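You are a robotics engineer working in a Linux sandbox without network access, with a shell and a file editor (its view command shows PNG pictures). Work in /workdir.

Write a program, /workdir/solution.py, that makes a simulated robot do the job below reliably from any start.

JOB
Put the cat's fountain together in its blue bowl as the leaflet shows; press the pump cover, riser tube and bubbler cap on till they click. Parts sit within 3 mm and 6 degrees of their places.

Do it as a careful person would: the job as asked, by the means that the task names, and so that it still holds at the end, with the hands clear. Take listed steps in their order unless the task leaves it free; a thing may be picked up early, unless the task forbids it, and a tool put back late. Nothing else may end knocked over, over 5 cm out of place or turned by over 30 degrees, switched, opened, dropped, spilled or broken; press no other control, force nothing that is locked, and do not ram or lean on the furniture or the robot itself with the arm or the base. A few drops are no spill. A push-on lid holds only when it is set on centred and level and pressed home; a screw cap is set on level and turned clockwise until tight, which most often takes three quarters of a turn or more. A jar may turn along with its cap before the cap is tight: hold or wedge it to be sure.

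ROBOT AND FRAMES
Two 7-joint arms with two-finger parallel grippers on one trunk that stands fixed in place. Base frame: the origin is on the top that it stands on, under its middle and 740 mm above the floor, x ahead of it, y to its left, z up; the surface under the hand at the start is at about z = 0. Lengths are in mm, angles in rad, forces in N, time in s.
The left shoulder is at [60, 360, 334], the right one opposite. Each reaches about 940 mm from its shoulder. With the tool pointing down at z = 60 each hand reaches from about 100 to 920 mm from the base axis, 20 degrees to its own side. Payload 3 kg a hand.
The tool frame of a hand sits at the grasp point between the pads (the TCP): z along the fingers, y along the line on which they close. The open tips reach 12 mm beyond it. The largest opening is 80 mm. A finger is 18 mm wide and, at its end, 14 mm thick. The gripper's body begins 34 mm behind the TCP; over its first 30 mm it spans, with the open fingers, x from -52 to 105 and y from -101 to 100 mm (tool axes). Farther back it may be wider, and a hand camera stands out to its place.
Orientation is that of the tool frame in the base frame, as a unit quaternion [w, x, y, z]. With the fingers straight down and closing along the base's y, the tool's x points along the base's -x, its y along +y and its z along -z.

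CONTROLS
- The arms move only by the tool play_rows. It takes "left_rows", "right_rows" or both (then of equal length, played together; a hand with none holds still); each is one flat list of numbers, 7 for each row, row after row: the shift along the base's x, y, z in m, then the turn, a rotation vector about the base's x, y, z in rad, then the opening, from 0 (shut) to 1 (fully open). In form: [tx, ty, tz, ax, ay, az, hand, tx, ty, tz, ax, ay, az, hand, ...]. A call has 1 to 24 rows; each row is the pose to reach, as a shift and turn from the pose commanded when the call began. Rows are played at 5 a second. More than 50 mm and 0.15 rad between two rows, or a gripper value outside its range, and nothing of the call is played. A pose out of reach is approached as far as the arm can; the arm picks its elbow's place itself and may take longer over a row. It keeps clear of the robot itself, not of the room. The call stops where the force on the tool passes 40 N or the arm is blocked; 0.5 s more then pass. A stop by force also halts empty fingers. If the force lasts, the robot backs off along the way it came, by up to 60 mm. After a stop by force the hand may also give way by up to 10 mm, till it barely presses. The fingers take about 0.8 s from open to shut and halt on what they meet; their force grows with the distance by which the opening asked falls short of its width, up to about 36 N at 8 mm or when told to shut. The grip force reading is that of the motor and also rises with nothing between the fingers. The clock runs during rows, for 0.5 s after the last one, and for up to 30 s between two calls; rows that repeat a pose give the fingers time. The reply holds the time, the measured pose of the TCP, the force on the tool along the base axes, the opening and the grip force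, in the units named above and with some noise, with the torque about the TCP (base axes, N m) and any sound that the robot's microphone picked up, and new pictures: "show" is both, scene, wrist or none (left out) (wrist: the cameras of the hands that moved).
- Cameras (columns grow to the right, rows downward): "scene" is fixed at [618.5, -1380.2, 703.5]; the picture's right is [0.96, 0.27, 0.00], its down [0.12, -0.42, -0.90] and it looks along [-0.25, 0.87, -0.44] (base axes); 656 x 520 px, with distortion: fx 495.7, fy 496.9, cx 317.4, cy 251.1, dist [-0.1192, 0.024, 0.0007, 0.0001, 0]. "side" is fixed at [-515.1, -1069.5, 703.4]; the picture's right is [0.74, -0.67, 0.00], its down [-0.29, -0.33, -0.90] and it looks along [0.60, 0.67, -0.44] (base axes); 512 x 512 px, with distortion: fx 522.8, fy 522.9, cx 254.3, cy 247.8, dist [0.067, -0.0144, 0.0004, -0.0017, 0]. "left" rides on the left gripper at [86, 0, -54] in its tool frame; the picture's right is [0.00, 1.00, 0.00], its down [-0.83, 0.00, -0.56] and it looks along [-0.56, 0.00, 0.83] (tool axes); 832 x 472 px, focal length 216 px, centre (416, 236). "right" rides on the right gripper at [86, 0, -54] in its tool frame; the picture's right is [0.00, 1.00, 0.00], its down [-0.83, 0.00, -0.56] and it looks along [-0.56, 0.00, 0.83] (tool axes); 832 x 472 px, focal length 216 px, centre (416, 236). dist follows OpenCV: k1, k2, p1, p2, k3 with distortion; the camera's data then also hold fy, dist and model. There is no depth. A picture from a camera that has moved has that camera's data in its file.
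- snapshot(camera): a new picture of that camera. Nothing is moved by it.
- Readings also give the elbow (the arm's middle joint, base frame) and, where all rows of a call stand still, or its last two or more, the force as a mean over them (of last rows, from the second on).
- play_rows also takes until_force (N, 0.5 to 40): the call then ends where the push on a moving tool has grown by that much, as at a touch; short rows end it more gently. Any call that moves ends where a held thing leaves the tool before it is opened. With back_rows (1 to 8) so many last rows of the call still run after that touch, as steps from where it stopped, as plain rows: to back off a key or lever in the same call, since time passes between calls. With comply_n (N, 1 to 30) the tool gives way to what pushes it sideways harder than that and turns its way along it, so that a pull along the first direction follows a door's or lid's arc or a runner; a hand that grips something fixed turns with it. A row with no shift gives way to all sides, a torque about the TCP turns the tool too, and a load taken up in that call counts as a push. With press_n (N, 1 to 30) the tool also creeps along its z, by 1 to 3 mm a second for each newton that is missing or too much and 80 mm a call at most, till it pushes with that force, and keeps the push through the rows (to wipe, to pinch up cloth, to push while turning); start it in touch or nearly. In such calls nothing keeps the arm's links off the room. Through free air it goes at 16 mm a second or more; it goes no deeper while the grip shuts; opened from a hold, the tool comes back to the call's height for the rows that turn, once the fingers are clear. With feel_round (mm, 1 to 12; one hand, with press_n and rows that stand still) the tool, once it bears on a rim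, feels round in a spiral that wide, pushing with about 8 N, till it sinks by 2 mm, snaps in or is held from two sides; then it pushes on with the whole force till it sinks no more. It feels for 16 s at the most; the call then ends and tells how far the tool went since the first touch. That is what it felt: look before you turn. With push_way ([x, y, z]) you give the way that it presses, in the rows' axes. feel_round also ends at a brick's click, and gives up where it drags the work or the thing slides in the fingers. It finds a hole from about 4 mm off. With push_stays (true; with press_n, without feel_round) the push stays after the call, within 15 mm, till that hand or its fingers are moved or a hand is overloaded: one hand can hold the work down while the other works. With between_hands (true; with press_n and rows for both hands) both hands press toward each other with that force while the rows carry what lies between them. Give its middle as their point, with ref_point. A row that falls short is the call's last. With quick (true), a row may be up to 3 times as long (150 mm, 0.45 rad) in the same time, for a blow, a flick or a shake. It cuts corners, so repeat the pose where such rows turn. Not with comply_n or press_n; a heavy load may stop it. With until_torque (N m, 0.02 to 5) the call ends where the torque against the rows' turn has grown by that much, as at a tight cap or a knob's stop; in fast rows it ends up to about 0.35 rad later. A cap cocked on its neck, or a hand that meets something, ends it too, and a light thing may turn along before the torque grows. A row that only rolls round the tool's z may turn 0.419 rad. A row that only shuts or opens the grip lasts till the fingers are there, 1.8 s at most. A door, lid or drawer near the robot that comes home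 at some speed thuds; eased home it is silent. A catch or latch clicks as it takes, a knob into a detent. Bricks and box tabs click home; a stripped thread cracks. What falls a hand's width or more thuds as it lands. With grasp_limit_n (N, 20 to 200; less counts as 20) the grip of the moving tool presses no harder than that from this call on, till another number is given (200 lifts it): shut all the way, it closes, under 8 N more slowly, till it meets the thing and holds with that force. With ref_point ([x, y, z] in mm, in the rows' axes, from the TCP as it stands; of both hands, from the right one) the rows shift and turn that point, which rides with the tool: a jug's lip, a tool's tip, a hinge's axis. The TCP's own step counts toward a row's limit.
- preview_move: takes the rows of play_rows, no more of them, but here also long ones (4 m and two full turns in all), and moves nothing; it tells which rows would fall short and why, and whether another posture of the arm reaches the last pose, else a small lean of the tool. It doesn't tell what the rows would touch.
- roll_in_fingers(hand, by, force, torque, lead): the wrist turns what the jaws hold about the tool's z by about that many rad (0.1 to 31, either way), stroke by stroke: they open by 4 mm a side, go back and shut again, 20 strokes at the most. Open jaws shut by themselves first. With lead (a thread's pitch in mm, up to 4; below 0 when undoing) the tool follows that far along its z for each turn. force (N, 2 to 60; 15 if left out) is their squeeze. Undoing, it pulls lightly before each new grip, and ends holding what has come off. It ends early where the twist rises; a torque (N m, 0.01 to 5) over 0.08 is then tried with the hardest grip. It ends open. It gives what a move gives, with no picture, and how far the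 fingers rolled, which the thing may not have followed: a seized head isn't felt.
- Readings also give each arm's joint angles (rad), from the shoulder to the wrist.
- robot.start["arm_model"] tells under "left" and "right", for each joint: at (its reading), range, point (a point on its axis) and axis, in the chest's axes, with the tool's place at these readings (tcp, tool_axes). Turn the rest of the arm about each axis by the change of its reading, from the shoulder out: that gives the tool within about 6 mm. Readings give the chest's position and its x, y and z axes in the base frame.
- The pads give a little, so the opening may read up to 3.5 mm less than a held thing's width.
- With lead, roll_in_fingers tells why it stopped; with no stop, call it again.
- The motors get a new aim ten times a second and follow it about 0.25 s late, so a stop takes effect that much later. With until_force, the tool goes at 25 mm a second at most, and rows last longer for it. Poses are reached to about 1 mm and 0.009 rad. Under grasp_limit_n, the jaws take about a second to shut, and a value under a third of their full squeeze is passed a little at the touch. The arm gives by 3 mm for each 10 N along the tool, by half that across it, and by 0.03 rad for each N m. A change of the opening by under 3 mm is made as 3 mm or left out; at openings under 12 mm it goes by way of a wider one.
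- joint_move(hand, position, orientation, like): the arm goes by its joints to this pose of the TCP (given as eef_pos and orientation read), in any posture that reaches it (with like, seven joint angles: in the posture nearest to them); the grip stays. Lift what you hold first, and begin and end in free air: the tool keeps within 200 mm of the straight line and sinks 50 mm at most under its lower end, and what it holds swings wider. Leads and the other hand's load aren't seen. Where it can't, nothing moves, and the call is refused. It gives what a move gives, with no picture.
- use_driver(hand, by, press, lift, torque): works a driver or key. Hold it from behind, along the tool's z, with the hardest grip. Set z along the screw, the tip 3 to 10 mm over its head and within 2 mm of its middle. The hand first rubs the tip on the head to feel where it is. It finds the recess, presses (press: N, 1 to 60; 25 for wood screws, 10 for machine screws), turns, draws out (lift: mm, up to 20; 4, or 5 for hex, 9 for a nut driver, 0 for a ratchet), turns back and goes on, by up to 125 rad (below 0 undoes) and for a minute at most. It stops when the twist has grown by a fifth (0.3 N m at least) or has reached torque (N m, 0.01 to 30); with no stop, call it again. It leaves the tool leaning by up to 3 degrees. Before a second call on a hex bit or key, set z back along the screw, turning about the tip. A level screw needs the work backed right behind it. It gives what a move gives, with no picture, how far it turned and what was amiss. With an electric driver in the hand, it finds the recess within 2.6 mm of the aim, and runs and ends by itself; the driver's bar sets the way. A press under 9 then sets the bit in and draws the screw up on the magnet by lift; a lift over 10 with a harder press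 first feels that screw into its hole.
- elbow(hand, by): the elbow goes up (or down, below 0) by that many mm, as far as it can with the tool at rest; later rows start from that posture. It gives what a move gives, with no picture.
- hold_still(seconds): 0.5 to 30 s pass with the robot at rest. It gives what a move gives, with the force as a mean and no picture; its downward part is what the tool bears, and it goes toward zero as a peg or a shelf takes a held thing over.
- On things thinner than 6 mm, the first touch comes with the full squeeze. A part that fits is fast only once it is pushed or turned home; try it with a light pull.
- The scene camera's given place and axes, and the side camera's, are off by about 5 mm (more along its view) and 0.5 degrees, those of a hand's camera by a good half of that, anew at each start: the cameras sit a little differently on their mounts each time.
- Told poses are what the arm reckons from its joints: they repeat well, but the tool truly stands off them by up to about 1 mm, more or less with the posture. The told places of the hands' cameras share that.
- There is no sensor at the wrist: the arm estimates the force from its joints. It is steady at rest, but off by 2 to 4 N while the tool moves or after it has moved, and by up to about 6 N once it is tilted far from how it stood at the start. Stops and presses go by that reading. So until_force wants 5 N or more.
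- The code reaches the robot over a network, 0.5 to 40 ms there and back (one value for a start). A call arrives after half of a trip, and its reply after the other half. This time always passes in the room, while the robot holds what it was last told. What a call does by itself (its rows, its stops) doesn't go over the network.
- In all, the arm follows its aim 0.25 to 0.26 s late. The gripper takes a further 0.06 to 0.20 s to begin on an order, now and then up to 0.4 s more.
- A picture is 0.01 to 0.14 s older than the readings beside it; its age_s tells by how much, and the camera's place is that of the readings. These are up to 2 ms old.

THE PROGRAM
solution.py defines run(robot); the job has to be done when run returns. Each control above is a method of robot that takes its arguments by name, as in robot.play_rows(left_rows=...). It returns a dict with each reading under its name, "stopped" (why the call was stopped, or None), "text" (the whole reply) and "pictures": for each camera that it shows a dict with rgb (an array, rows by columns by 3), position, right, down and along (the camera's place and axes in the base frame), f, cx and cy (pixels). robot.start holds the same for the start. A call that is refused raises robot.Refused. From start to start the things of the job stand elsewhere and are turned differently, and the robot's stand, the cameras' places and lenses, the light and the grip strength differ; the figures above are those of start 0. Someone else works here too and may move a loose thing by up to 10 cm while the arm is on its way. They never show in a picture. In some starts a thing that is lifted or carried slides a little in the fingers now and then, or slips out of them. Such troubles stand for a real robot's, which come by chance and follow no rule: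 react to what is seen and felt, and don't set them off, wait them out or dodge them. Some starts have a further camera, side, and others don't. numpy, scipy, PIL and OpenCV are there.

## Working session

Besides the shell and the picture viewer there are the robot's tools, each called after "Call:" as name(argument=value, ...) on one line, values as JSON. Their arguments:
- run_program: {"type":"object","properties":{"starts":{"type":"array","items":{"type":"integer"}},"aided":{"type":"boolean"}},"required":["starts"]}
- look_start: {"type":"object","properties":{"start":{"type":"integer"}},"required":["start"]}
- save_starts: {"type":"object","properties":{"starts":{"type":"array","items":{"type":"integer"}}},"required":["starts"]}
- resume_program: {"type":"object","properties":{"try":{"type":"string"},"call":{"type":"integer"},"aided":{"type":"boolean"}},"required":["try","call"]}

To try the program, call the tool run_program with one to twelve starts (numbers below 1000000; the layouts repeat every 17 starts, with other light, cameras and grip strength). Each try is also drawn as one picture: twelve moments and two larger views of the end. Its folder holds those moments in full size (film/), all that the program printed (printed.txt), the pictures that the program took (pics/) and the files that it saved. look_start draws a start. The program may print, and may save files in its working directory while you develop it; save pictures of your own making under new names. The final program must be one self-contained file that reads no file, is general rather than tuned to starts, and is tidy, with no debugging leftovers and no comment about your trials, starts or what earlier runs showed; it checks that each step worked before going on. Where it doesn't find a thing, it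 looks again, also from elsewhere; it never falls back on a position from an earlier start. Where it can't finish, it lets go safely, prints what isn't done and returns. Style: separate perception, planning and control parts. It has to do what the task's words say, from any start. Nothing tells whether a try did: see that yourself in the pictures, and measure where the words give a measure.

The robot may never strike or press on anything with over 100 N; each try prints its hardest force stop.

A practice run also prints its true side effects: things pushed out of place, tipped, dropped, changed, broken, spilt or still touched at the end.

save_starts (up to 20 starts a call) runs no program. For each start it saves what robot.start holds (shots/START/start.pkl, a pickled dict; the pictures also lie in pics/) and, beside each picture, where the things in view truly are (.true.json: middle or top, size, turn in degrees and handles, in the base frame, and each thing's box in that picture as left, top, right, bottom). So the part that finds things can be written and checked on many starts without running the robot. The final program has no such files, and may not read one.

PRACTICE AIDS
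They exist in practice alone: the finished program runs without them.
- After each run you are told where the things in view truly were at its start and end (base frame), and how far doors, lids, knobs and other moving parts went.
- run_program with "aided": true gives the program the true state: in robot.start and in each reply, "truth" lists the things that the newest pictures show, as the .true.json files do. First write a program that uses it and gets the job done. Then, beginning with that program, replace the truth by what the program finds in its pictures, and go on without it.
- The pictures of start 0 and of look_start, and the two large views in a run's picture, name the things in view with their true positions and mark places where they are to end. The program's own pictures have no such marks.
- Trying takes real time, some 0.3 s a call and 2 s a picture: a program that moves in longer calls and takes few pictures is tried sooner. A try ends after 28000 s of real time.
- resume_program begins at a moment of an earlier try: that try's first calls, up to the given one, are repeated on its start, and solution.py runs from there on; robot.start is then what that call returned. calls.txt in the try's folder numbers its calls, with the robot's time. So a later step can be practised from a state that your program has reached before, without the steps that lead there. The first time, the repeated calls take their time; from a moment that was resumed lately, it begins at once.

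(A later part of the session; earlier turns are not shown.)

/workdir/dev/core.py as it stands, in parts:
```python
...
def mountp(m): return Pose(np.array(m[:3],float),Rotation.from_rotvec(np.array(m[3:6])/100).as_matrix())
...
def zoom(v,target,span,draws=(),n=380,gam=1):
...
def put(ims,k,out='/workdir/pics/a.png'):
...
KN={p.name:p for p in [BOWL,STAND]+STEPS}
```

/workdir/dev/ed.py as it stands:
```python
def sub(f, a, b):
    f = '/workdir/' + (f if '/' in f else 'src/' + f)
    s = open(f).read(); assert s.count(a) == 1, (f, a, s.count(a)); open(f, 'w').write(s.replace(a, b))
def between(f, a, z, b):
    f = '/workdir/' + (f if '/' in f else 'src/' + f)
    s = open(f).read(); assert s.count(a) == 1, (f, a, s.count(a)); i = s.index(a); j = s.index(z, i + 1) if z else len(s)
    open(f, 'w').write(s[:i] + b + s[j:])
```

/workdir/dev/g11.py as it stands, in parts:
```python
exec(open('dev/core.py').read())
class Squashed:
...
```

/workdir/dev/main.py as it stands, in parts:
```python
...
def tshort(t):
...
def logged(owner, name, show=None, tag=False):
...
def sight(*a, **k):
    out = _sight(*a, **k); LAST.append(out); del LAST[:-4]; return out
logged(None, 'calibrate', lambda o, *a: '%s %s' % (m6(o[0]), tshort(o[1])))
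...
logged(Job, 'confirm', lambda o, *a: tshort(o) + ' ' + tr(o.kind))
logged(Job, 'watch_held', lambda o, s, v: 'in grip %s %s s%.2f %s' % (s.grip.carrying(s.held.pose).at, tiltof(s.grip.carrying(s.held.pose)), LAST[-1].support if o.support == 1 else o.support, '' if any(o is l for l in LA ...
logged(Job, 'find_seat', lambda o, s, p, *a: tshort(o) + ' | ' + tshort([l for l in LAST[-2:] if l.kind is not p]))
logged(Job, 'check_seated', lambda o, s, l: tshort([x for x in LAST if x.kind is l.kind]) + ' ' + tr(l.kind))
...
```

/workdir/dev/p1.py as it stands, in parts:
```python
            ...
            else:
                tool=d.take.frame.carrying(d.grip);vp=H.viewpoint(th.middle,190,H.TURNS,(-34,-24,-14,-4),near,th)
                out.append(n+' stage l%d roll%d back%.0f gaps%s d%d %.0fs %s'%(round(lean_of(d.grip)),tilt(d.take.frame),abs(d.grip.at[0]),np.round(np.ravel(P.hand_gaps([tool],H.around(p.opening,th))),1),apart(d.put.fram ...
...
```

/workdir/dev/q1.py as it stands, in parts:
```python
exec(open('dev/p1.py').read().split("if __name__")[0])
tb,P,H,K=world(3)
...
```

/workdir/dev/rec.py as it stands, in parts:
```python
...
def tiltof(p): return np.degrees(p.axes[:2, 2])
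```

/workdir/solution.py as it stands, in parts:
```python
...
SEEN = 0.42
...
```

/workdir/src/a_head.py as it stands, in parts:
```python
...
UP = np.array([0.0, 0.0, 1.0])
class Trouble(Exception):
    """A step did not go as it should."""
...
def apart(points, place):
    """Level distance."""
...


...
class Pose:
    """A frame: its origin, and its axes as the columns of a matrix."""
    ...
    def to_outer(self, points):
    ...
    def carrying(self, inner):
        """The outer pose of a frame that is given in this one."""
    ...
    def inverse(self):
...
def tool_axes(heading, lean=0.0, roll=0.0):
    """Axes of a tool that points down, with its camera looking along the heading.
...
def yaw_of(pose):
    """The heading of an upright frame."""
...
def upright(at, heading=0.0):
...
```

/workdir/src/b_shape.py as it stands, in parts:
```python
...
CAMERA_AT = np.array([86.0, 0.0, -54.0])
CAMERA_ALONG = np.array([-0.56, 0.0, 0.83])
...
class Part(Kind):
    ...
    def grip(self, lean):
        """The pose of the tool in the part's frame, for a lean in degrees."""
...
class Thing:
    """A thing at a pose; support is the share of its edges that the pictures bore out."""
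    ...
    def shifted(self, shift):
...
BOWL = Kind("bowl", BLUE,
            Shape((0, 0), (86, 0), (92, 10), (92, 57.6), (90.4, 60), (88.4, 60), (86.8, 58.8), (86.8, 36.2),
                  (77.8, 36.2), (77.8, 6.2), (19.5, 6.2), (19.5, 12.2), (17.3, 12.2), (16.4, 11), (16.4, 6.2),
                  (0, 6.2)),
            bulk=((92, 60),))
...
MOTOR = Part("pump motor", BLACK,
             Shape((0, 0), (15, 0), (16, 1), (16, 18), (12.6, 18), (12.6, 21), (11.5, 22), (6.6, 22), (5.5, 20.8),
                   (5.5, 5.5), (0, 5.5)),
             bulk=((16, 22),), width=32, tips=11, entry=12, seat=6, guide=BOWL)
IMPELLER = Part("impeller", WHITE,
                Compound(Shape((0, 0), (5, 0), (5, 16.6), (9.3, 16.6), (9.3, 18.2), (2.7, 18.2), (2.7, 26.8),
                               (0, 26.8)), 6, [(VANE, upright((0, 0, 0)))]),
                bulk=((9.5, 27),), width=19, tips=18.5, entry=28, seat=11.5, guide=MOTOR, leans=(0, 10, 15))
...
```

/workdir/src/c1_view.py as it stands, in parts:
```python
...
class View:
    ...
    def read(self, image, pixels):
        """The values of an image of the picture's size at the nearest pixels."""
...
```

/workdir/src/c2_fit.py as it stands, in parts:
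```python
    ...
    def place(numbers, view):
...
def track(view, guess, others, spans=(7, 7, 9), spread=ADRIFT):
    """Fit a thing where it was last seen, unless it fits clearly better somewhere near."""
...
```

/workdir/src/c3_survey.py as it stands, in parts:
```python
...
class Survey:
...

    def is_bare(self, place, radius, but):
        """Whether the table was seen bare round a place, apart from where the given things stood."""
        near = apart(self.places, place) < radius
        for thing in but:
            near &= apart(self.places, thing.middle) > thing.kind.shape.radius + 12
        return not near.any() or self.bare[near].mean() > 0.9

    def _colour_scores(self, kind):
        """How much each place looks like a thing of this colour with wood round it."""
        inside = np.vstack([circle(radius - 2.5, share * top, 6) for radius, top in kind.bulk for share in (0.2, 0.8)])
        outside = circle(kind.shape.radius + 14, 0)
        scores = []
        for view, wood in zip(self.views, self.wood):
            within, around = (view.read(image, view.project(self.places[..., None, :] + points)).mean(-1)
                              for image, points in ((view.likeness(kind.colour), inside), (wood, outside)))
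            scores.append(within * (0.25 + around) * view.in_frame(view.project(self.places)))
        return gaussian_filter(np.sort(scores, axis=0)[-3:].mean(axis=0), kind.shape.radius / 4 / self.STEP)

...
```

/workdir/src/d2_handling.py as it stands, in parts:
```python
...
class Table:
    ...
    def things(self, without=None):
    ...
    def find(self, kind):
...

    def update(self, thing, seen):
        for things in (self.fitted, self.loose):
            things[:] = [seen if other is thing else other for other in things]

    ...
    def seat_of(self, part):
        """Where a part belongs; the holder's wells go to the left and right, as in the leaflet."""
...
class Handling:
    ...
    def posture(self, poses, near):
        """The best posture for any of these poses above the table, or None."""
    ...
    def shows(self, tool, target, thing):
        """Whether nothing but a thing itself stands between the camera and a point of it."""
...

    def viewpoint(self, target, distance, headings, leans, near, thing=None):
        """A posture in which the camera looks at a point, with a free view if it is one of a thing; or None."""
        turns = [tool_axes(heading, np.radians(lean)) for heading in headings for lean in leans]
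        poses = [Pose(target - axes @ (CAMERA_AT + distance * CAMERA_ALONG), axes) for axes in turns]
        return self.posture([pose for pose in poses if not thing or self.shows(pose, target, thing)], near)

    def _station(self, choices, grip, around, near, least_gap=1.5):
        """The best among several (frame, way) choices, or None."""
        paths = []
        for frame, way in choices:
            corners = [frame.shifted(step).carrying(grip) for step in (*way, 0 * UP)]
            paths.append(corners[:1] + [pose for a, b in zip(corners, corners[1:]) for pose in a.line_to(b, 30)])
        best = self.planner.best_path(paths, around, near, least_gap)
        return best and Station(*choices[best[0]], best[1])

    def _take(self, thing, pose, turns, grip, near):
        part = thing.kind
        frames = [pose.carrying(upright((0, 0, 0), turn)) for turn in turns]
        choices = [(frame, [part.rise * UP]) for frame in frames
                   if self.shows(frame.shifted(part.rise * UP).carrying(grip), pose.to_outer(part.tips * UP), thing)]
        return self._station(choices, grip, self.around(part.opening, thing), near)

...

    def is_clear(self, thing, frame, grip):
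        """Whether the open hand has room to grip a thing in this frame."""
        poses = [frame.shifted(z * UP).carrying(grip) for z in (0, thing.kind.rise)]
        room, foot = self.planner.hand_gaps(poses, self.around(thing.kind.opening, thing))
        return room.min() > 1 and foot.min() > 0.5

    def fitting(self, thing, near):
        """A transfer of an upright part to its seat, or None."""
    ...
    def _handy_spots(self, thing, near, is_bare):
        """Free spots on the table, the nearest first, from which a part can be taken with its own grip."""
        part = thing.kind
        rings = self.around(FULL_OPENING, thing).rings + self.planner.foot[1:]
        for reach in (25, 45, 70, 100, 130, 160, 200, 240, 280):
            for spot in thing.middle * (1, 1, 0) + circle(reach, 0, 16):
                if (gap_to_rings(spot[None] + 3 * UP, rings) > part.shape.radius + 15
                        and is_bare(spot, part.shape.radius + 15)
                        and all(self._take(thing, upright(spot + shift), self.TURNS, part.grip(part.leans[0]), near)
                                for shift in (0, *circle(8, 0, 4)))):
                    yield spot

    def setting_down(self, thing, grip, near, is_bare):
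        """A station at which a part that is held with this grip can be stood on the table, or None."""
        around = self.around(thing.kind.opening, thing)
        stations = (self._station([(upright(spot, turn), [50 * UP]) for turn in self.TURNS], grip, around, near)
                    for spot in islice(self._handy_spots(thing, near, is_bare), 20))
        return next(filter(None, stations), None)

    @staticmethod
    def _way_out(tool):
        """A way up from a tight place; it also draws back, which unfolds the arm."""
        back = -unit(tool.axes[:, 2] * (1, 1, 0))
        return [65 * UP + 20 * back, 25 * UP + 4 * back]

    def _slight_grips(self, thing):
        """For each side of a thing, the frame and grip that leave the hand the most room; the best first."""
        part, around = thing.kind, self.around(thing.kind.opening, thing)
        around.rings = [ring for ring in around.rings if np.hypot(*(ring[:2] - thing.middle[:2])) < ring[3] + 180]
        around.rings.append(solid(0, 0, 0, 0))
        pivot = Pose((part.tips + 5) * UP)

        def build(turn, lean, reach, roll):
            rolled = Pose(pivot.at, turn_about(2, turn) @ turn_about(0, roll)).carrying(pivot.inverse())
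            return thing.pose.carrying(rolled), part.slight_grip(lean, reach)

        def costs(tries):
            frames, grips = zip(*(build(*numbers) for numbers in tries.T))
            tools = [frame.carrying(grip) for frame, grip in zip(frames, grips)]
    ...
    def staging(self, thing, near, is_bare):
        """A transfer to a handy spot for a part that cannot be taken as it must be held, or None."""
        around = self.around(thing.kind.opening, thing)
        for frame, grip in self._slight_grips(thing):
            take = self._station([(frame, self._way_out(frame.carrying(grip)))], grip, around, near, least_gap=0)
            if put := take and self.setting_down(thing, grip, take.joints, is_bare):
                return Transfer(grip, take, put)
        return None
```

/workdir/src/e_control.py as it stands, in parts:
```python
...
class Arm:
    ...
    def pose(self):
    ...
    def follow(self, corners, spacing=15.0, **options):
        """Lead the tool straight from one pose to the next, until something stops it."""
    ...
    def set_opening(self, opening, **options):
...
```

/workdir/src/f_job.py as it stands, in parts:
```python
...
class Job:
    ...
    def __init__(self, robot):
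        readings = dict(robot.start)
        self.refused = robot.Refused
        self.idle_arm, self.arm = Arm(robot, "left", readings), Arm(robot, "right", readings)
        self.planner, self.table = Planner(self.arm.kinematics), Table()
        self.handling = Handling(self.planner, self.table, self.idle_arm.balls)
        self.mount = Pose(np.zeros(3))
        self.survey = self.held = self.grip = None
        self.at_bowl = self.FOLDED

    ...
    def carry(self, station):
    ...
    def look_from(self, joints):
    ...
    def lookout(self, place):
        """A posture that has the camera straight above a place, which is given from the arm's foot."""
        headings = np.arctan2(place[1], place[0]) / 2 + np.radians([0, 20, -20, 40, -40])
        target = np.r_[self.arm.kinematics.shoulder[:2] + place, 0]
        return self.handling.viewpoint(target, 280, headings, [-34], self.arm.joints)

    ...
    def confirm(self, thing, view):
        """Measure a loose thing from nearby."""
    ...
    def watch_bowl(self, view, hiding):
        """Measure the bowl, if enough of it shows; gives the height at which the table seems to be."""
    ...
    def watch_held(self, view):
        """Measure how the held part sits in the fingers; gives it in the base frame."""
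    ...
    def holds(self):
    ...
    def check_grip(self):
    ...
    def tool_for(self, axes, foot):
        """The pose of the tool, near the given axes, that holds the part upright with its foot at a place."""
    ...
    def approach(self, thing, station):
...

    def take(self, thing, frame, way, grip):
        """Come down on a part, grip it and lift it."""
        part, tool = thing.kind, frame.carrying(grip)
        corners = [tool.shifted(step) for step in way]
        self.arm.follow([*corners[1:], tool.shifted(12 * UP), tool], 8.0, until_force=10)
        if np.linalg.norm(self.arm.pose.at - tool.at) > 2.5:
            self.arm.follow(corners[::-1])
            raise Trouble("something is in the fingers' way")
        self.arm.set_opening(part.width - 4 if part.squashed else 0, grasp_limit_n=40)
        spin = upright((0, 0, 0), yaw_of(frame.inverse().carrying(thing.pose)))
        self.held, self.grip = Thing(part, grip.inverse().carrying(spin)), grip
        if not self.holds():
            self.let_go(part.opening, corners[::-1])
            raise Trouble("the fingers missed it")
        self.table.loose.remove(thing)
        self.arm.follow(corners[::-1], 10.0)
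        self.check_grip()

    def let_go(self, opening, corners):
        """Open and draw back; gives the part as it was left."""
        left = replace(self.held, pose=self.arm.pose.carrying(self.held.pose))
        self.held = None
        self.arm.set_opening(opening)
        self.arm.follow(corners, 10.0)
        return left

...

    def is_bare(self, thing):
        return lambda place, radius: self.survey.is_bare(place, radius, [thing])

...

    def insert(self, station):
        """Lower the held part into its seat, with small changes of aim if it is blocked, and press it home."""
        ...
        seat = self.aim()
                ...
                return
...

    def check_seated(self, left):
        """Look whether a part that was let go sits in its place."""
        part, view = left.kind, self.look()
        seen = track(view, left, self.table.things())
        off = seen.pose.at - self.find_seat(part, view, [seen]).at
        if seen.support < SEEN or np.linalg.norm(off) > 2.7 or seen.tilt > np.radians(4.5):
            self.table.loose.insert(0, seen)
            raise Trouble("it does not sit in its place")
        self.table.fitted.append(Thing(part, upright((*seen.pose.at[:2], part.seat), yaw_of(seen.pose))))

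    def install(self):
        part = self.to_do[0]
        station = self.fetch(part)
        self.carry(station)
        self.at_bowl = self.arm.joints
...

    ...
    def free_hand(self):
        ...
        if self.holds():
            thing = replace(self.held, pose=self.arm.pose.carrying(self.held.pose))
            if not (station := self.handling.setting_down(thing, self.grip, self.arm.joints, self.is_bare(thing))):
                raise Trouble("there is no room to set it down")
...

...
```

```bash
cd /workdir && python3 - <<'EOF'
exec(open('dev/ed.py').read())
between('d2_handling.py', '    def _take(', '    def is_clear(', '''    def _above(self, part, place):
        """The rise that takes the fingers off a part at a place, and the part off what it is sunk in or threaded on."""
        tops = [other.pose.at[2] + other.kind.shape.height for other in self.table.fitted
                if apart(other.middle, place) < (BOWL.shape.radius if other.kind is BOWL else 20)]
        return max(max(tops, default=0) + 9 - place[2], part.rise) * UP

    def _take(self, thing, pose, turns, grip, near):
        """The hand arrives where the camera sees the part."""
        part, above = thing.kind, self._above(thing.kind, pose.at)
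        frames = [pose.carrying(upright((0, 0, 0), turn)) for turn in turns]
        choices = [(frame, [above]) for frame in frames if self.table.in_bowl(pose.at)
                   or self.shows(frame.shifted(above).carrying(grip), pose.to_outer(part.tips * UP), thing)]
        return self._station(choices, grip, self.around(part.opening, thing), near)

    def _put(self, thing, seat, turns, grip, near):
        """A wide part arrives to one side of its seat, so that the camera can see past it."""
        part, above = thing.kind, self._above(thing.kind, seat.at)
        frames = [seat.carrying(upright((0, 0, 0), turn)) for turn in turns]
        if part.shape.radius > 60:
            choices = [(frame, [above + side * frame.axes[:, 1], above]) for frame in frames for side in (110, -110)]
        else:
            choices = [(frame, [above]) for frame in frames]
        return self._station(choices, grip, self.around(part.width + 8, thing), near)

''')
sub('d2_handling.py', '''    def update(self, thing, seen):''', '''    def in_bowl(self, place):
        return apart(place, self.find(BOWL).middle) < BOWL.shape.radius

    def update(self, thing, seen):''')
between('d2_handling.py', '    def setting_down(', '    @staticmethod', '''    def _stand(self, thing, grip, near, is_bare):
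        """A station at which a part that is held with this grip can be stood on the table, or None."""
        around = self.around(thing.kind.opening, thing)
        stations = (self._station([(upright(spot, turn), [50 * UP]) for turn in self.TURNS], grip, around, near)
                    for spot in islice(self._handy_spots(thing, near, is_bare), 20))
        return next(filter(None, stations), None)

''')
sub('d2_handling.py', 'self.setting_down(thing', 'self._stand(thing')
between('f_job.py', '    def take(self', '    def insert(', '''    def take(self, thing, station, grip):
        """Come down on a part, grip it and lift it."""
        part, tool = thing.kind, station.frame.carrying(grip)
        corners = [tool.shifted(step) for step in station.way]
        self.arm.follow([*corners[1:], tool.shifted(12 * UP), tool], 8.0, until_force=10)
        if np.linalg.norm(self.arm.pose.at - tool.at) > 2.5:
            self.arm.follow(corners[::-1])
            raise Trouble("something is in the fingers' way")
        self.arm.set_opening(part.width - 4 if part.squashed else 0, grasp_limit_n=40)
        spin = upright((0, 0, 0), yaw_of(station.frame.inverse().carrying(thing.pose)))
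        self.held, self.grip = Thing(part, grip.inverse().carrying(spin)), grip
        if not self.holds():
            self.let_go(part.opening, corners[::-1])
            raise Trouble("the fingers missed it")
        self.table.loose.remove(thing)
        self.arm.follow(corners[::-1], 10.0)
        self.check_grip()

    def let_go(self, opening, corners):
        """Open and draw back; gives the part as it was left."""
        left = replace(self.held, pose=self.arm.pose.carrying(self.held.pose))
        self.held = None
        self.arm.set_opening(opening)
        self.arm.follow(corners, 10.0)
        return left

    def set_down(self):
        """Stand the held part in the place that is kept free for it."""
        station = self.haven
        self.carry(station)
        self.watch_held(self.look())
        tool = self.tool_for(station.frame.carrying(self.grip).axes, station.frame.at)
        self.arm.follow([tool.shifted(10 * UP)], until_force=10)
        self.arm.follow([tool.shifted(-0.8 * UP)], 2.0, until_force=6)
        self.check_grip()
        left = self.let_go(self.held.kind.opening, [tool.shifted(station.way[0])])
        self.table.loose.insert(0, Thing(left.kind, upright((*left.pose.at[:2], station.frame.at[2]), yaw_of(left.pose))))

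    def view_of(self, thing):
        """A close picture of a thing, from wherever the camera has a free view of it."""
        return self.look_from(self.handling.viewpoint(thing, self.arm.joints))

    def stage(self, thing):
        """Bring a part from an awkward place to one where it can be taken properly."""
        thing = self.confirm(thing, self.view_of(thing))
        transfer = self.handling.staging(thing, self.arm.joints, self.survey.is_bare)
        if not transfer:
            raise Trouble("there is no way to grip it")
        self.haven = transfer.put
        self.approach(thing, transfer.take)
        self.take(thing, transfer.take, transfer.grip)
        self.set_down()

    def fetch(self, part):
        """Take a part as it must be held; gives the station at its seat."""
        for _ in range(4):
            thing = next((thing for thing in self.table.loose if thing.kind is part), None)
            if not thing:
                raise Trouble("it is not to be seen")
            if not (transfer := self.handling.fitting(thing, self.at_bowl)):
                self.stage(thing)
                continue
            self.approach(thing, transfer.take)
            seen = self.confirm(thing, self.look())
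            shift = (seen.pose.at - thing.pose.at) * (1, 1, 0)
            self.haven = replace(transfer.take, frame=transfer.take.frame.shifted(shift))
            if self.handling.is_clear(seen, self.haven.frame, transfer.grip):
                self.take(seen, self.haven, transfer.grip)
                return transfer.put
        raise Trouble("there is no room to grip it")

''')
between('f_job.py', '    def check_seated(', '    def install(', '''    def check_seated(self, left):
        """Look, from two sides if need be, whether a part that was let go sits in its place."""
        part = left.kind
        for look in (self.look, lambda: self.view_of(left)):
            view = look()
            seen = track(view, left, self.table.things())
            off = seen.pose.at - self.watch_bowl(view, [seen]) - self.table.seat_of(part).at
            if seen.support > SEEN and np.linalg.norm(off) < 2.7 and seen.tilt < np.radians(4.5):
                self.table.fitted.append(Thing(part, upright((*seen.pose.at[:2], part.seat), yaw_of(seen.pose))))
                return
        self.table.loose.insert(0, seen)
        raise Trouble("it does not sit in its place")

''')
between('f_job.py', '''            thing = replace(self.held, pose=self.arm.pose.carrying(self.held.pose))
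            if not (station''', '        self.held = None\n        self.arm.set_opening(FULL', '''            self.set_down()
''')
sub('f_job.py', 'self.survey = self.held = self.grip = None', 'self.survey = self.held = self.grip = self.haven = None')
sub('f_job.py', 'self.handling.viewpoint(target, 280, headings, [-34], self.arm.joints)', 'self.handling.posture(self.handling.aimed_at(target, 280, headings, [-34]), self.arm.joints)')
between('d2_handling.py', '    def viewpoint(', '    def _station(', '''    @staticmethod
    def aimed_at(target, distance, headings, leans):
        """Poses of the tool in which the camera looks at a point from a distance."""
        turns = [tool_axes(heading, np.radians(lean)) for heading in headings for lean in leans]
        return [Pose(target - axes @ (CAMERA_AT + distance * CAMERA_ALONG), axes) for axes in turns]

    def viewpoint(self, thing, near):
        """A posture in which the camera has a close view of a thing, a free one if possible; or None."""
        poses = self.aimed_at(thing.middle, 190, self.TURNS, (-34, -24, -14, -4))
        return self.posture([pose for pose in poses if self.shows(pose, thing.middle, thing)] or poses, near)

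''')
sub('d2_handling.py', 'is_bare(spot, part.shape.radius + 15)', 'is_bare(spot, part.shape.radius + 15, thing)')
between('c3_survey.py', '    def is_bare(', '    def _colour_scores', '''    def is_bare(self, place, radius, but):
        """Whether the table was seen bare round a place, apart from where one thing stood."""
        near = (apart(self.places, place) < radius) & (apart(self.places, but.middle) > but.kind.shape.radius + 12)
        return not near.any() or self.bare[near].mean() > 0.9

''')
sub('dev/main.py', '''logged(Job, 'find_seat', lambda o, s, p, *a: tshort(o) + ' | ' + tshort([l for l in LAST[-2:] if l.kind is not p]))''',
 '''logged(Job, 'aim', lambda o, s: tshort(o) + ' | ' + tshort([l for l in LAST[-3:] if l.kind.name != s.held.kind.name]))''')
sub('dev/main.py', "lambda o, s, v: 'in grip %s %s s%.2f %s' % (s.grip.carrying(s.held.pose).at, tiltof(s.grip.carrying(s.held.pose)), LAST[-1].support if o.support == 1 else o.support, '' if any(o is l for l in LAST) else 'UNSEEN'))",
 "lambda o, s, v: '%s in grip %s %s s%.2f %.2f' % (o.kind.name.split()[-1][:5], s.grip.carrying(s.held.pose).at, tiltof(s.grip.carrying(s.held.pose)), LAST[-2].support, LAST[-1].support))")
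sub('dev/main.py', 'del LAST[:-4]', 'del LAST[:-5]')
sub('dev/p1.py', 'H.viewpoint(th.middle,190,H.TURNS,(-34,-24,-14,-4),near,th)', 'H.viewpoint(th,near)')
EOF
python3 dev/p1.py 3 | cut -c1-300; python3 -m pyflakes --version 2>&1 | head -1; python3 build.py dev/rec.py dev/main.py; python3 -c "import solution"
```

```text
3 14 ['moto stage l36 roll8 back5 gaps[4.1 0.8] d70 4s ', 'impe stage l-48 roll0 back0 gaps[15.9  1.9] d45 4s ']
python3.13: No module named pyflakes
```

Call:
run_program(starts=[1,3,4,14,16,9], aided=true)

```text
start 1: the program ran to its end; ended at 173 s after 302 calls; force stops 0; side effects: none; picture: runs/020_start1/film.png
truly, at the start (base frame, mm): fountain bowl middle [310.0, -350.0, 30.0], turned -90.0 degrees; pump motor middle [173.0, -330.0, 11.0], turned -95.0 degrees; impeller middle [144.0, -457.0, 18.0], turned -72.0 degrees; foam sleeve middle [221.0, -539.0, 13.0], turned -94.0 degrees; filter holder middle [375.0, -560.0, 11.0], turned -65.0 degrees; charcoal cartridge middle [168.0, -647.0, 8.0], turned -88.0 degrees; charcoal cartridge middle [219.0, -732.0, 8.0], turned -55.0 degrees; drinking disc middle [381.0, -145.0, 11.0], turned -98.0 degrees; spout cup middle [97.0, -115.0, 14.0], turned -128.0 degrees; pump cover middle [101.0, -193.0, 15.0], turned -116.0 degrees; riser tube middle [161.0, -573.0, 35.0], turned -73.0 degrees; bubbler cap middle [402.0, -719.0, 8.0], turned -67.0 degrees; fountain leaflet middle [604.0, -400.0, 133.0], turned -90.0 degrees
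truly, at the end (base frame, mm): fountain bowl middle [310.0, -350.0, 30.0], turned -90.0 degrees; pump motor middle [173.0, -330.0, 11.0], turned -95.0 degrees; impeller middle [144.0, -457.0, 18.0], turned -72.0 degrees; foam sleeve middle [221.0, -539.0, 13.0], turned -94.0 degrees; filter holder middle [375.0, -560.0, 11.0], turned -65.0 degrees; charcoal cartridge middle [168.0, -647.0, 8.0], turned -88.0 degrees; charcoal cartridge middle [219.0, -732.0, 8.0], turned -55.0 degrees; drinking disc middle [381.0, -145.0, 11.0], turned -98.0 degrees; spout cup middle [97.0, -115.0, 14.0], turned -128.0 degrees; pump cover middle [101.0, -193.0, 15.0], turned -116.0 degrees; riser tube middle [161.0, -573.0, 35.0], turned -73.0 degrees; bubbler cap middle [402.0, -719.0, 8.0], turned -67.0 degrees; yellow t-shirt middle [416.0, 261.0, 2.0], its own corners (two of the hem, then the upper outer ends) [[166.0, 398.0, 2.0], [207.0, 67.0, 2.0], [561.0, 24.0, 3.0], [499.0, 525.0, 3.0]], the middle of its top edge [617.0, 285.0, 2.0], 100% lying open; impeller stand middle [144.0, -457.0, 6.0], turned -72.0 degrees; fountain leaflet middle [604.0, -400.0, 133.0], turned -90.0 degrees; white clothespin middle [235.0, 15.0, 8.0], turned 14.0 degrees
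pump motor: the arm finds no way
pump motor: the arm finds no way
pump motor: the arm finds no way
pump motor: the arm finds no way
pump motor: the arm finds no way
pump motor: the arm finds no way
pump motor: the arm finds no way
Not done: pump motor, impeller, pump cover, foam sleeve, riser tube, filter holder, charcoal cartridge, charcoal cartridge, drinking disc, spout cup, bubbler cap
real 184 s, robot 173 s

start 3: the program ran to its end; ended at 253 s after 212 calls; force stops 0; side effects: none; picture: runs/020_start3/film.png
truly, at the start (base frame, mm): fountain bowl middle [283.0, -348.0, 30.0], turned -91.0 degrees; pump motor middle [142.0, -267.0, 11.0], turned -112.0 degrees; impeller middle [147.0, -453.0, 18.0], turned -83.0 degrees; foam sleeve middle [225.0, -563.0, 13.0], turned -90.0 degrees; filter holder middle [375.0, -560.0, 11.0], turned -65.0 degrees; charcoal cartridge middle [154.0, -559.0, 8.0], turned -70.0 degrees; charcoal cartridge middle [204.0, -673.0, 8.0], turned -73.0 degrees; drinking disc middle [397.0, -120.0, 11.0], turned -97.0 degrees; spout cup middle [138.0, -138.0, 14.0], turned -116.0 degrees; pump cover middle [265.0, -123.0, 15.0], turned -103.0 degrees; riser tube middle [330.0, -722.0, 35.0], turned -93.0 degrees; bubbler cap middle [217.0, -738.0, 8.0], turned -74.0 degrees; white clothespin middle [235.0, 15.0, 8.0], turned 14.0 degrees
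truly, at the end (base frame, mm): fountain bowl middle [283.0, -348.0, 30.0], turned -91.0 degrees; pump motor middle [142.0, -267.0, 11.0], turned -112.0 degrees; impeller middle [147.0, -453.0, 18.0], turned -83.0 degrees; foam sleeve middle [225.0, -563.0, 13.0], turned -90.0 degrees; filter holder middle [375.0, -560.0, 11.0], turned -65.0 degrees; charcoal cartridge middle [154.0, -559.0, 8.0], turned -70.0 degrees; charcoal cartridge middle [204.0, -673.0, 8.0], turned -73.0 degrees; drinking disc middle [397.0, -120.0, 11.0], turned -97.0 degrees; spout cup middle [138.0, -138.0, 14.0], turned -116.0 degrees; pump cover middle [265.0, -123.0, 15.0], turned -103.0 degrees; riser tube middle [330.0, -722.0, 35.0], turned -93.0 degrees; bubbler cap middle [217.0, -738.0, 8.0], turned -74.0 degrees; yellow t-shirt middle [416.0, 261.0, 2.0], its own corners (two of the hem, then the upper outer ends) [[166.0, 398.0, 2.0], [207.0, 67.0, 2.0], [561.0, 24.0, 3.0], [499.0, 525.0, 3.0]], the middle of its top edge [617.0, 285.0, 2.0], 100% lying open; impeller stand middle [147.0, -453.0, 6.0], turned -83.0 degrees; fountain leaflet middle [603.0, -408.0, 133.0], turned -90.0 degrees; white clothespin middle [235.0, 15.0, 8.0], turned 14.0 degrees
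pump motor: something is in the fingers' way
pump motor: something is in the fingers' way
pump motor: the arm finds no way
pump motor: something is in the fingers' way
pump motor: something is in the fingers' way
pump motor: something is in the fingers' way
pump motor: the arm finds no way
Not done: pump motor, impeller, pump cover, foam sleeve, riser tube, filter holder, charcoal cartridge, charcoal cartridge, drinking disc, spout cup, bubbler cap
real 265 s, robot 253 s

start 4: the program ran to its end; ended at 279 s after 300 calls; force stops 0; side effects: none; picture: runs/020_start4/film.png
truly, at the start (base frame, mm): fountain bowl middle [310.0, -350.0, 30.0], turned -90.0 degrees; pump motor middle [269.0, -221.0, 11.0], turned -97.0 degrees; impeller middle [143.0, -429.0, 18.0], turned -124.0 degrees; foam sleeve middle [222.0, -570.0, 13.0], turned -95.0 degrees; filter holder middle [375.0, -560.0, 11.0], turned -65.0 degrees; charcoal cartridge middle [149.0, -549.0, 8.0], turned -73.0 degrees; charcoal cartridge middle [148.0, -724.0, 8.0], turned -120.0 degrees; drinking disc middle [392.0, -137.0, 11.0], turned -86.0 degrees; spout cup middle [220.0, -71.0, 14.0], turned -93.0 degrees; pump cover middle [233.0, -164.0, 15.0], turned -102.0 degrees; riser tube middle [328.0, -719.0, 35.0], turned -89.0 degrees; bubbler cap middle [303.0, -775.0, 8.0], turned -75.0 degrees; fountain leaflet middle [604.0, -414.0, 133.0], turned -90.0 degrees; white clothespin middle [235.0, 15.0, 8.0], turned 14.0 degrees
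truly, at the end (base frame, mm): fountain bowl middle [310.0, -350.0, 30.0], turned -90.0 degrees; pump motor middle [310.0, -350.0, 17.0], turned 173.0 degrees; impeller middle [143.0, -429.0, 18.0], turned -124.0 degrees; foam sleeve middle [222.0, -570.0, 13.0], turned -95.0 degrees; filter holder middle [375.0, -560.0, 11.0], turned -65.0 degrees; charcoal cartridge middle [149.0, -549.0, 8.0], turned -73.0 degrees; charcoal cartridge middle [148.0, -724.0, 8.0], turned -120.0 degrees; drinking disc middle [435.0, -90.0, 11.0], turned -86.0 degrees; spout cup middle [220.0, -71.0, 14.0], turned -93.0 degrees; pump cover middle [233.0, -164.0, 15.0], turned -102.0 degrees; riser tube middle [328.0, -719.0, 35.0], turned -89.0 degrees; bubbler cap middle [303.0, -775.0, 8.0], turned -75.0 degrees; yellow t-shirt middle [416.0, 261.0, 2.0], its own corners (two of the hem, then the upper outer ends) [[166.0, 398.0, 2.0], [207.0, 67.0, 2.0], [561.0, 24.0, 3.0], [499.0, 525.0, 3.0]], the middle of its top edge [617.0, 285.0, 2.0], 100% lying open; fountain leaflet middle [604.0, -414.0, 133.0], turned -90.0 degrees; impeller stand middle [143.0, -429.0, 6.0], turned -124.0 degrees; white clothespin middle [235.0, 15.0, 8.0], turned 14.0 degrees
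impeller: it is not where it was seen
impeller: the arm finds no way
impeller: the arm finds no way
impeller: the arm finds no way
impeller: it is not where it was seen
impeller: the arm finds no way
impeller: the arm finds no way
Not done: impeller, pump cover, foam sleeve, riser tube, filter holder, charcoal cartridge, charcoal cartridge, drinking disc, spout cup, bubbler cap
real 286 s, robot 278 s

start 14: the program ran to its end; ended at 289 s after 370 calls; force stops 0; side effects: none; picture: runs/020_start14/film.png
truly, at the start (base frame, mm): fountain bowl middle [310.0, -350.0, 30.0], turned -90.0 degrees; pump motor middle [154.0, -266.0, 11.0], turned -105.0 degrees; impeller middle [152.0, -415.0, 18.0], turned -96.0 degrees; foam sleeve middle [203.0, -546.0, 13.0], turned -100.0 degrees; filter holder middle [375.0, -560.0, 11.0], turned -65.0 degrees; charcoal cartridge middle [194.0, -631.0, 8.0], turned -87.0 degrees; charcoal cartridge middle [105.0, -701.0, 8.0], turned -107.0 degrees; drinking disc middle [378.0, -125.0, 11.0], turned -83.0 degrees; spout cup middle [111.0, -103.0, 14.0], turned -91.0 degrees; pump cover middle [207.0, -198.0, 15.0], turned -56.0 degrees; riser tube middle [212.0, -701.0, 35.0], turned -109.0 degrees; bubbler cap middle [222.0, -764.0, 8.0], turned -108.0 degrees; fountain leaflet middle [604.0, -403.0, 133.0], turned -90.0 degrees; white clothespin middle [235.0, 15.0, 8.0], turned 14.0 degrees
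truly, at the end (base frame, mm): fountain bowl middle [324.0, -300.0, 30.0], turned -89.0 degrees; pump motor middle [154.0, -266.0, 11.0], turned -105.0 degrees; impeller middle [152.0, -415.0, 18.0], turned -96.0 degrees; foam sleeve middle [203.0, -546.0, 13.0], turned -100.0 degrees; filter holder middle [375.0, -560.0, 11.0], turned -65.0 degrees; charcoal cartridge middle [194.0, -631.0, 8.0], turned -87.0 degrees; charcoal cartridge middle [105.0, -701.0, 8.0], turned -107.0 degrees; drinking disc middle [378.0, -125.0, 11.0], turned -83.0 degrees; spout cup middle [111.0, -103.0, 14.0], turned -91.0 degrees; pump cover middle [207.0, -198.0, 15.0], turned -56.0 degrees; riser tube middle [212.0, -701.0, 35.0], turned -109.0 degrees; bubbler cap middle [222.0, -764.0, 8.0], turned -108.0 degrees; yellow t-shirt middle [416.0, 261.0, 2.0], its own corners (two of the hem, then the upper outer ends) [[166.0, 398.0, 2.0], [207.0, 67.0, 2.0], [561.0, 24.0, 3.0], [499.0, 525.0, 3.0]], the middle of its top edge [617.0, 285.0, 2.0], 100% lying open; fountain leaflet middle [604.0, -403.0, 133.0], turned -90.0 degrees; impeller stand middle [152.0, -415.0, 6.0], turned -96.0 degrees; white clothespin middle [235.0, 15.0, 8.0], turned 14.0 degrees
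pump motor: the bowl is not where it was seen
pump motor: the arm finds no way
pump motor: the arm finds no way
pump motor: the arm finds no way
pump motor: the arm finds no way
pump motor: the arm finds no way
pump motor: the arm finds no way
pump motor: the arm finds no way
Not done: pump motor, impeller, pump cover, foam sleeve, riser tube, filter holder, charcoal cartridge, charcoal cartridge, drinking disc, spout cup, bubbler cap
real 304 s, robot 289 s

start 16: the program ran to its end; ended at 207 s after 305 calls; force stops 0; side effects: none; picture: runs/020_start16/film.png
truly, at the start (base frame, mm): fountain bowl middle [310.0, -350.0, 30.0], turned -90.0 degrees; pump motor middle [167.0, -311.0, 11.0], turned -119.0 degrees; impeller middle [152.0, -414.0, 18.0], turned -108.0 degrees; foam sleeve middle [225.0, -563.0, 13.0], turned -90.0 degrees; filter holder middle [375.0, -560.0, 11.0], turned -65.0 degrees; charcoal cartridge middle [155.0, -561.0, 8.0], turned -111.0 degrees; charcoal cartridge middle [166.0, -668.0, 8.0], turned -111.0 degrees; drinking disc middle [375.0, -140.0, 11.0], turned -91.0 degrees; spout cup middle [147.0, -149.0, 14.0], turned -73.0 degrees; pump cover middle [253.0, -128.0, 15.0], turned -90.0 degrees; riser tube middle [229.0, -669.0, 35.0], turned -112.0 degrees; bubbler cap middle [358.0, -793.0, 8.0], turned -118.0 degrees; fountain leaflet middle [604.0, -400.0, 133.0], turned -90.0 degrees; impeller stand middle [152.0, -414.0, 6.0], turned -108.0 degrees
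truly, at the end (base frame, mm): fountain bowl middle [310.0, -350.0, 30.0], turned -90.0 degrees; pump motor middle [167.0, -311.0, 11.0], turned -119.0 degrees; impeller middle [152.0, -414.0, 18.0], turned -108.0 degrees; foam sleeve middle [225.0, -563.0, 13.0], turned -90.0 degrees; filter holder middle [375.0, -560.0, 11.0], turned -65.0 degrees; charcoal cartridge middle [155.0, -561.0, 8.0], turned -111.0 degrees; charcoal cartridge middle [166.0, -668.0, 8.0], turned -111.0 degrees; drinking disc middle [375.0, -140.0, 11.0], turned -91.0 degrees; spout cup middle [147.0, -149.0, 14.0], turned -73.0 degrees; pump cover middle [253.0, -128.0, 15.0], turned -90.0 degrees; riser tube middle [229.0, -669.0, 35.0], turned -112.0 degrees; bubbler cap middle [358.0, -793.0, 8.0], turned -118.0 degrees; yellow t-shirt middle [416.0, 261.0, 2.0], its own corners (two of the hem, then the upper outer ends) [[166.0, 398.0, 2.0], [207.0, 67.0, 2.0], [561.0, 24.0, 3.0], [499.0, 525.0, 3.0]], the middle of its top edge [617.0, 285.0, 2.0], 100% lying open; fountain leaflet middle [604.0, -400.0, 133.0], turned -90.0 degrees; impeller stand middle [152.0, -414.0, 6.0], turned -108.0 degrees; white clothespin middle [235.0, 15.0, 8.0], turned 14.0 degrees
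pump motor: the arm finds no way
pump motor: the arm finds no way
pump motor: the arm finds no way
pump motor: the arm finds no way
pump motor: the arm finds no way
pump motor: the arm finds no way
pump motor: the arm finds no way
Not done: pump motor, impeller, pump cover, foam sleeve, riser tube, filter holder, charcoal cartridge, charcoal cartridge, drinking disc, spout cup, bubbler cap
real 221 s, robot 207 s

start 9: the program ran to its end; ended at 437 s after 298 calls; force stops 1, the hardest at 54 N; side effects: none; picture: runs/020_start9/film.png
truly, at the start (base frame, mm): fountain bowl middle [310.0, -350.0, 30.0], turned -90.0 degrees; pump motor middle [191.0, -205.0, 11.0], turned -91.0 degrees; impeller middle [134.0, -442.0, 18.0], turned -120.0 degrees; foam sleeve middle [201.0, -554.0, 13.0], turned -92.0 degrees; filter holder middle [375.0, -560.0, 11.0], turned -65.0 degrees; charcoal cartridge middle [94.0, -526.0, 8.0], turned -88.0 degrees; charcoal cartridge middle [172.0, -724.0, 8.0], turned -78.0 degrees; drinking disc middle [398.0, -126.0, 11.0], turned -91.0 degrees; spout cup middle [206.0, -83.0, 14.0], turned -106.0 degrees; pump cover middle [132.0, -228.0, 15.0], turned -78.0 degrees; riser tube middle [382.0, -728.0, 35.0], turned -85.0 degrees; bubbler cap middle [319.0, -799.0, 8.0], turned -90.0 degrees; fountain leaflet middle [604.0, -400.0, 133.0], turned -90.0 degrees
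truly, at the end (base frame, mm): fountain bowl middle [310.0, -350.0, 30.0], turned -90.0 degrees; pump motor middle [310.0, -350.0, 17.0], turned -152.0 degrees; impeller middle [311.0, -350.0, 25.0], turned -69.0 degrees; foam sleeve middle [310.0, -350.0, 19.0], turned -45.0 degrees; filter holder middle [310.0, -349.0, 47.0], turned -89.0 degrees; charcoal cartridge middle [309.0, -295.0, 47.0], turned 52.0 degrees; charcoal cartridge middle [310.0, -405.0, 47.0], turned 33.0 degrees; drinking disc middle [310.0, -350.0, 65.0], turned -76.0 degrees; spout cup middle [310.0, -350.0, 90.0], turned 180.0 degrees; pump cover middle [310.0, -350.0, 39.0], turned -80.0 degrees; riser tube middle [310.0, -350.0, 78.0], turned -175.0 degrees; bubbler cap middle [310.0, -350.0, 113.0], turned -135.0 degrees; yellow t-shirt middle [416.0, 261.0, 2.0], its own corners (two of the hem, then the upper outer ends) [[166.0, 398.0, 2.0], [207.0, 67.0, 2.0], [561.0, 24.0, 3.0], [499.0, 525.0, 3.0]], the middle of its top edge [617.0, 285.0, 2.0], 100% lying open; impeller stand middle [135.0, -442.0, 6.0], turned -120.0 degrees; fountain leaflet middle [604.0, -400.0, 133.0], turned -90.0 degrees; white clothespin middle [235.0, 15.0, 8.0], turned 14.0 degrees
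The fountain is assembled.
real 530 s, robot 437 s
```

```bash
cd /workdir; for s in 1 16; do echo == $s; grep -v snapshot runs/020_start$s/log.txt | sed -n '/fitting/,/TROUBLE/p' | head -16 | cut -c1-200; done
```

```text
== 1
   # fitting ===== motor [ 172.3 -329.     0. ] tilt0.0 s0.79 None
   # route 3 False
23 joint_move r t 38.2 [341.4, -385.9, 117.1] q [-1.13, 0.17, 1.36, 2.74, 2.28, -0.39, 0.73] F [1.5, 0.7, -2.0] w 80.0 0.0   
24 joint_move r t 40.0 [441.4, -295.4, 105.1] q [-1.33, 0.31, 1.42, 2.74, 1.48, 0.24, 0.55] F [-1.0, -0.8, -0.6] w 80.0 0.1   
25 joint_move r t 41.8 [373.7, -218.0, 152.8] q [-1.56, 0.5, 1.5, 2.75, 0.64, 0.84, 0.38] F [-1.2, -0.2, -1.4] w 80.0 0.2   
26 joint_move r t 43.6 [240.2, -307.4, 166.7] q [-1.78, 0.67, 1.57, 2.76, -0.18, 1.44, 0.2] F [0.0, 2.3, -1.5] w 80.0 0.1   
27 joint_move REFUSED it found no way there; nothing moved [-1.81  0.86  1.69  3.   -0.87  1.32  0.67]
28 joint_move r t 44.8 [214.1, -318.8, 132.6] q [-1.79, 0.76, 1.63, 2.88, -0.52, 1.38, 0.44] F [1.1, 2.0, -0.1] w 80.0 0.1   
29 joint_move REFUSED it found no way there; nothing moved [-1.81  0.86  1.69  3.   -0.87  1.32  0.67]
30 joint_move r t 45.8 [211.1, -320.9, 119.1] q [-1.8, 0.8, 1.66, 2.94, -0.69, 1.34, 0.55] F [-0.5, 1.3, -0.4] w 80.0 0.1   
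31 joint_move REFUSED it found no way there; nothing moved [-1.81  0.86  1.69  3.   -0.87  1.32  0.67]
32 joint_move REFUSED it found no way there; nothing moved [-1.81  0.84  1.67  2.97 -0.79  1.33  0.61]
   # route 1 False
33 joint_move REFUSED it found no way there; nothing moved [-1.81  0.86  1.69  3.   -0.87  1.32  0.67]
34 joint_move REFUSED it found no way there; nothing moved [-1.81  0.83  1.67  2.97 -0.78  1.33  0.61]
   # route 1 False
== 16
   # fitting ===== motor [ 167.3 -310.5    0. ] tilt0.0 s0.73 None
   # route 1 False
23 joint_move r t 38.6 [445.1, -185.7, 181.0] q [-0.5, -0.25, 1.02, 2.74, 1.77, 0.4, -0.1] F [0.1, 0.7, 0.3] w 80.0 0.0   
24 joint_move r t 40.6 [201.9, -290.5, 108.4] q [-0.56, -0.78, 1.41, 3.01, 0.8, 1.24, -0.65] F [-0.1, 2.8, -1.6] w 80.0 0.1   
   # confirm motor [ 168.  -310.5   -0. ] tilt0.0 s0.73 T[167.0, -311.0] z0.0 t0
   # staging lean 32 h -176 -120 roll 6 put [ 239. -240.    0.] q [-1.75  1.31  1.42  3.   -1.21  1.62 -1.99] [-1.02  1.07  1.42  2.79 -1.19  1.51 -2.57] 6s
26 play_rows r t 45.2 [202.8, -289.9, 108.6] q [-0.57, -0.78, 1.41, 3.01, 0.8, 1.24, -0.65] F [0.6, 3.0, -1.7] w 44.2 0.0   
   # route 3 False
27 joint_move r t 47.0 [238.6, -310.8, 134.0] q [-1.13, -0.21, 1.36, 2.79, 0.28, 1.33, -1.18] F [-2.6, 2.6, -2.4] w 44.2 0.0   
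28 joint_move r t 48.8 [302.9, -441.9, 164.4] q [-1.8, 0.24, 1.43, 2.56, -0.14, 1.45, -1.82] F [-0.4, 1.6, -0.3] w 44.2 0.2   
29 joint_move r t 50.5 [255.5, -289.6, 113.9] q [-1.87, 0.48, 1.94, 2.96, -0.44, 0.98, -2.55] F [-2.0, -0.8, -1.8] w 44.2 0.1   
30 joint_move REFUSED it found no way there; nothing moved [-1.75  1.31  1.42  3.   -1.21  1.62 -1.99]
31 joint_move REFUSED it found no way there; nothing moved [-1.81  0.89  1.68  2.98 -0.82  1.3  -2.27]
32 joint_move r t 51.7 [236.7, -298.1, 119.2] q [-1.83, 0.74, 1.78, 2.97, -0.68, 1.16, -2.37] F [0.1, 3.0, -1.9] w 44.2 0.0   
33 joint_move REFUSED it found no way there; nothing moved [-1.81  0.89  1.68  2.98 -0.82  1.3  -2.27]
34 joint_move r t 52.6 [228.7, -302.1, 117.8] q [-1.83, 0.78, 1.75, 2.98, -0.72, 1.21, -2.35] F [-0.3, 0.5, -0.1] w 44.2 0.1   
```

```bash
cd /workdir && for s in 3 4 14; do echo == $s; grep -v snapshot runs/020_start$s/log.txt | grep -e staging -e short -e TROUBLE -e stopped -e confirm| head -8 | cut -c1-330; done; grep REFUSED runs/020_*/log.txt | sed 's/.*REFUSED//; s/\[.*//' | sort | uniq -c
```

```text
== 3
   # confirm motor [ 142.2 -265.8   -0. ] tilt0.0 s0.52 T[142.0, -267.0] z0.0 t0
   # staging lean -55 h 77 90 roll 0 put [ 192. -216.    0.] q [ 0.17  0.13  0.91  2.87 -0.3   1.18  0.06] [ 0.36  0.27  0.72  2.74 -0.56  1.22  0.06] 6s
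28 play_rows r t 50.5 [143.5, -259.0, 47.1] q [0.24, 0.36, 0.73, 2.86, -0.55, 1.08, 0.25] F [2.3, -0.8, -0.9] w 44.1 0.1 {'until_force': 10}  ["right hand out of reach, approached as far as the arm can: row 8 (row 8: the arm would meet the robot's body; short by 9.0 mm and 0.0 rad)"]
   # !!!!! TROUBLE something is in the fingers' way | last: impel [ 146.8 -450.8    4. ] tilt0.0 s0.62; motor [ 142.2 -265.8   -0. ] tilt0.0 s0.52
   # confirm motor [ 142.1 -266.2   -0. ] tilt0.0 s0.52 T[142.0, -267.0] z0.0 t0
   # staging lean -59 h 73 90 roll 7 put [ 192. -217.    0.] q [ 0.04  0.27  1.01  2.82 -0.41  1.28  0.31] [ 0.36  0.33  0.72  2.7  -0.58  1.3   0.1 ] 8s
48 play_rows r t 82.7 [142.1, -260.5, 46.6] q [0.14, 0.48, 0.79, 2.81, -0.62, 1.2, 0.47] F [2.8, -0.4, 0.9] w 44.1 0.1 {'until_force': 10}  ["right hand out of reach, approached as far as the arm can: row 8 (row 8: the arm would meet the robot's body; short by 8.0 mm and 0.0 rad)"]
   # !!!!! TROUBLE something is in the fingers' way | last: impel [ 147.  -450.9    4. ] tilt0.0 s0.66; motor [ 142.1 -266.2   -0. ] tilt0.0 s0.52
== 4
   # confirm motor [ 269.8 -221.3   -0.1] tilt0.0 s0.77 T[269.0, -221.0] z0.0 t0
   # !!!!! TROUBLE it is not where it was seen | last: bowl [ 310.7 -351.2   -0.2] tilt0.0 s0.65; impel [ 149.6 -426.6    4. ] tilt0.0 s0.41
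   # confirm impel [ 148.8 -434.8    4. ] tilt0.0 s0.44 T[143.0, -429.0] z4.0 t0
   # staging lean 35 h 148 180 roll 6 put [ 166. -476.    0.] q [ 0.33 -1.4  -1.67  2.99 -1.15  1.78 -2.42] [ 0.62 -1.17 -1.64  3.   -1.31  1.73 -2.71] 4s
   # !!!!! TROUBLE the arm finds no way | last: impel [ 144.9 -431.2    4. ] tilt0.0 s0.70; impel [ 148.8 -434.8    4. ] tilt0.0 s0.44
   # confirm impel [ 141.1 -434.8    4. ] tilt0.0 s0.48 T[143.0, -429.0] z4.0 t0
   # staging lean 37 h 136 90 roll 7 put [ 173. -467.    0.] q [ 0.2  -1.29 -1.67  3.   -1.09  1.66 -2.42] [-0.01 -1.22 -1.81  3.01 -1.11  1.36 -1.92] 4s
   # !!!!! TROUBLE the arm finds no way | last: impel [ 144.8 -431.1    4. ] tilt0.0 s0.64; impel [ 141.1 -434.8    4. ] tilt0.0 s0.48
== 14
   # !!!!! TROUBLE the bowl is not where it was seen | last: bowl [ 299.6 -336.9    3.6] tilt0.4 s0.10; bowl [ 301.3 -336.2   -8.5] tilt0.3 s0.11
   # confirm motor [ 153.5 -265.3   -0. ] tilt0.0 s0.56 T[154.0, -266.0] z0.0 t0
   # staging lean 33 h -151 -165 roll 5 put [ 154. -220.    0.] q [-1.34  1.23  1.47  2.99 -1.14  1.55 -2.06] [-1.33  1.21  1.34  3.   -1.17  1.33 -1.92] 5s
   # !!!!! TROUBLE the arm finds no way | last: impel [ 152.  -414.2    4. ] tilt0.0 s0.66; motor [ 153.5 -265.3   -0. ] tilt0.0 s0.56
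   # confirm motor [ 153.6 -265.4   -0. ] tilt0.0 s0.57 T[154.0, -266.0] z0.0 t0
   # staging lean 33 h -151 -165 roll 5 put [ 154. -220.    0.] q [-1.33  1.13  1.49  3.   -1.1   1.47 -2.1 ] [-1.31  1.11  1.36  3.01 -1.12  1.24 -1.96] 4s
   # !!!!! TROUBLE the arm finds no way | last: impel [ 151.9 -414.     4. ] tilt0.0 s0.59; motor [ 153.6 -265.4   -0. ] tilt0.0 s0.57
   # confirm motor [ 153.4 -265.3   -0.1] tilt0.0 s0.57 T[154.0, -266.0] z0.0 t0
    709  it found no way there; nothing moved 
```

```bash
cd /workdir && cat > dev/g12.py <<'EOF'
exec(open('dev/core.py').read())
fs=sorted(glob.glob('runs/020_start4/s*look_from_impeller.png'))
fs=[f for f in fs if np.linalg.norm(view(f).camera.at-(143,-429,15))<200][:3]+[sorted(glob.glob('runs/020_start3/s024*.png'))[0]]
ims=[]
for f in fs:
    v=view(f);k=IMPELLER if 'imp' in f else MOTOR
    t=[Thing(KN[n],mountp(m)) for n,m in v.d['things'] if n==k.name][0];print(f,v.camera.at,t.pose.at)
    ims+=[cv2.resize(v.rgb,(670,380)),zoom(v,t.middle,70,[]),zoom(v,t.middle,70,[t])]
put([np.hstack(ims[i:i+3]) for i in range(0,len(ims),3)],1)
EOF
python3 dev/g12.py
```

```text
runs/020_start4/s044_look_from_impeller.png [ 140.34 -431.65  208.33] [ 145.01 -429.77    4.  ]
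runs/020_start4/s060_look_from_impeller.png [ 139.35 -433.76  207.53] [ 142.93 -431.54    4.  ]
runs/020_start4/s103_look_from_impeller.png [ 142.04 -431.04  207.45] [ 145.33 -429.74    4.  ]
runs/020_start3/s024_look_from_motor.png [ 140.14 -267.97  199.23] [ 142.44 -265.69    0.  ]
```

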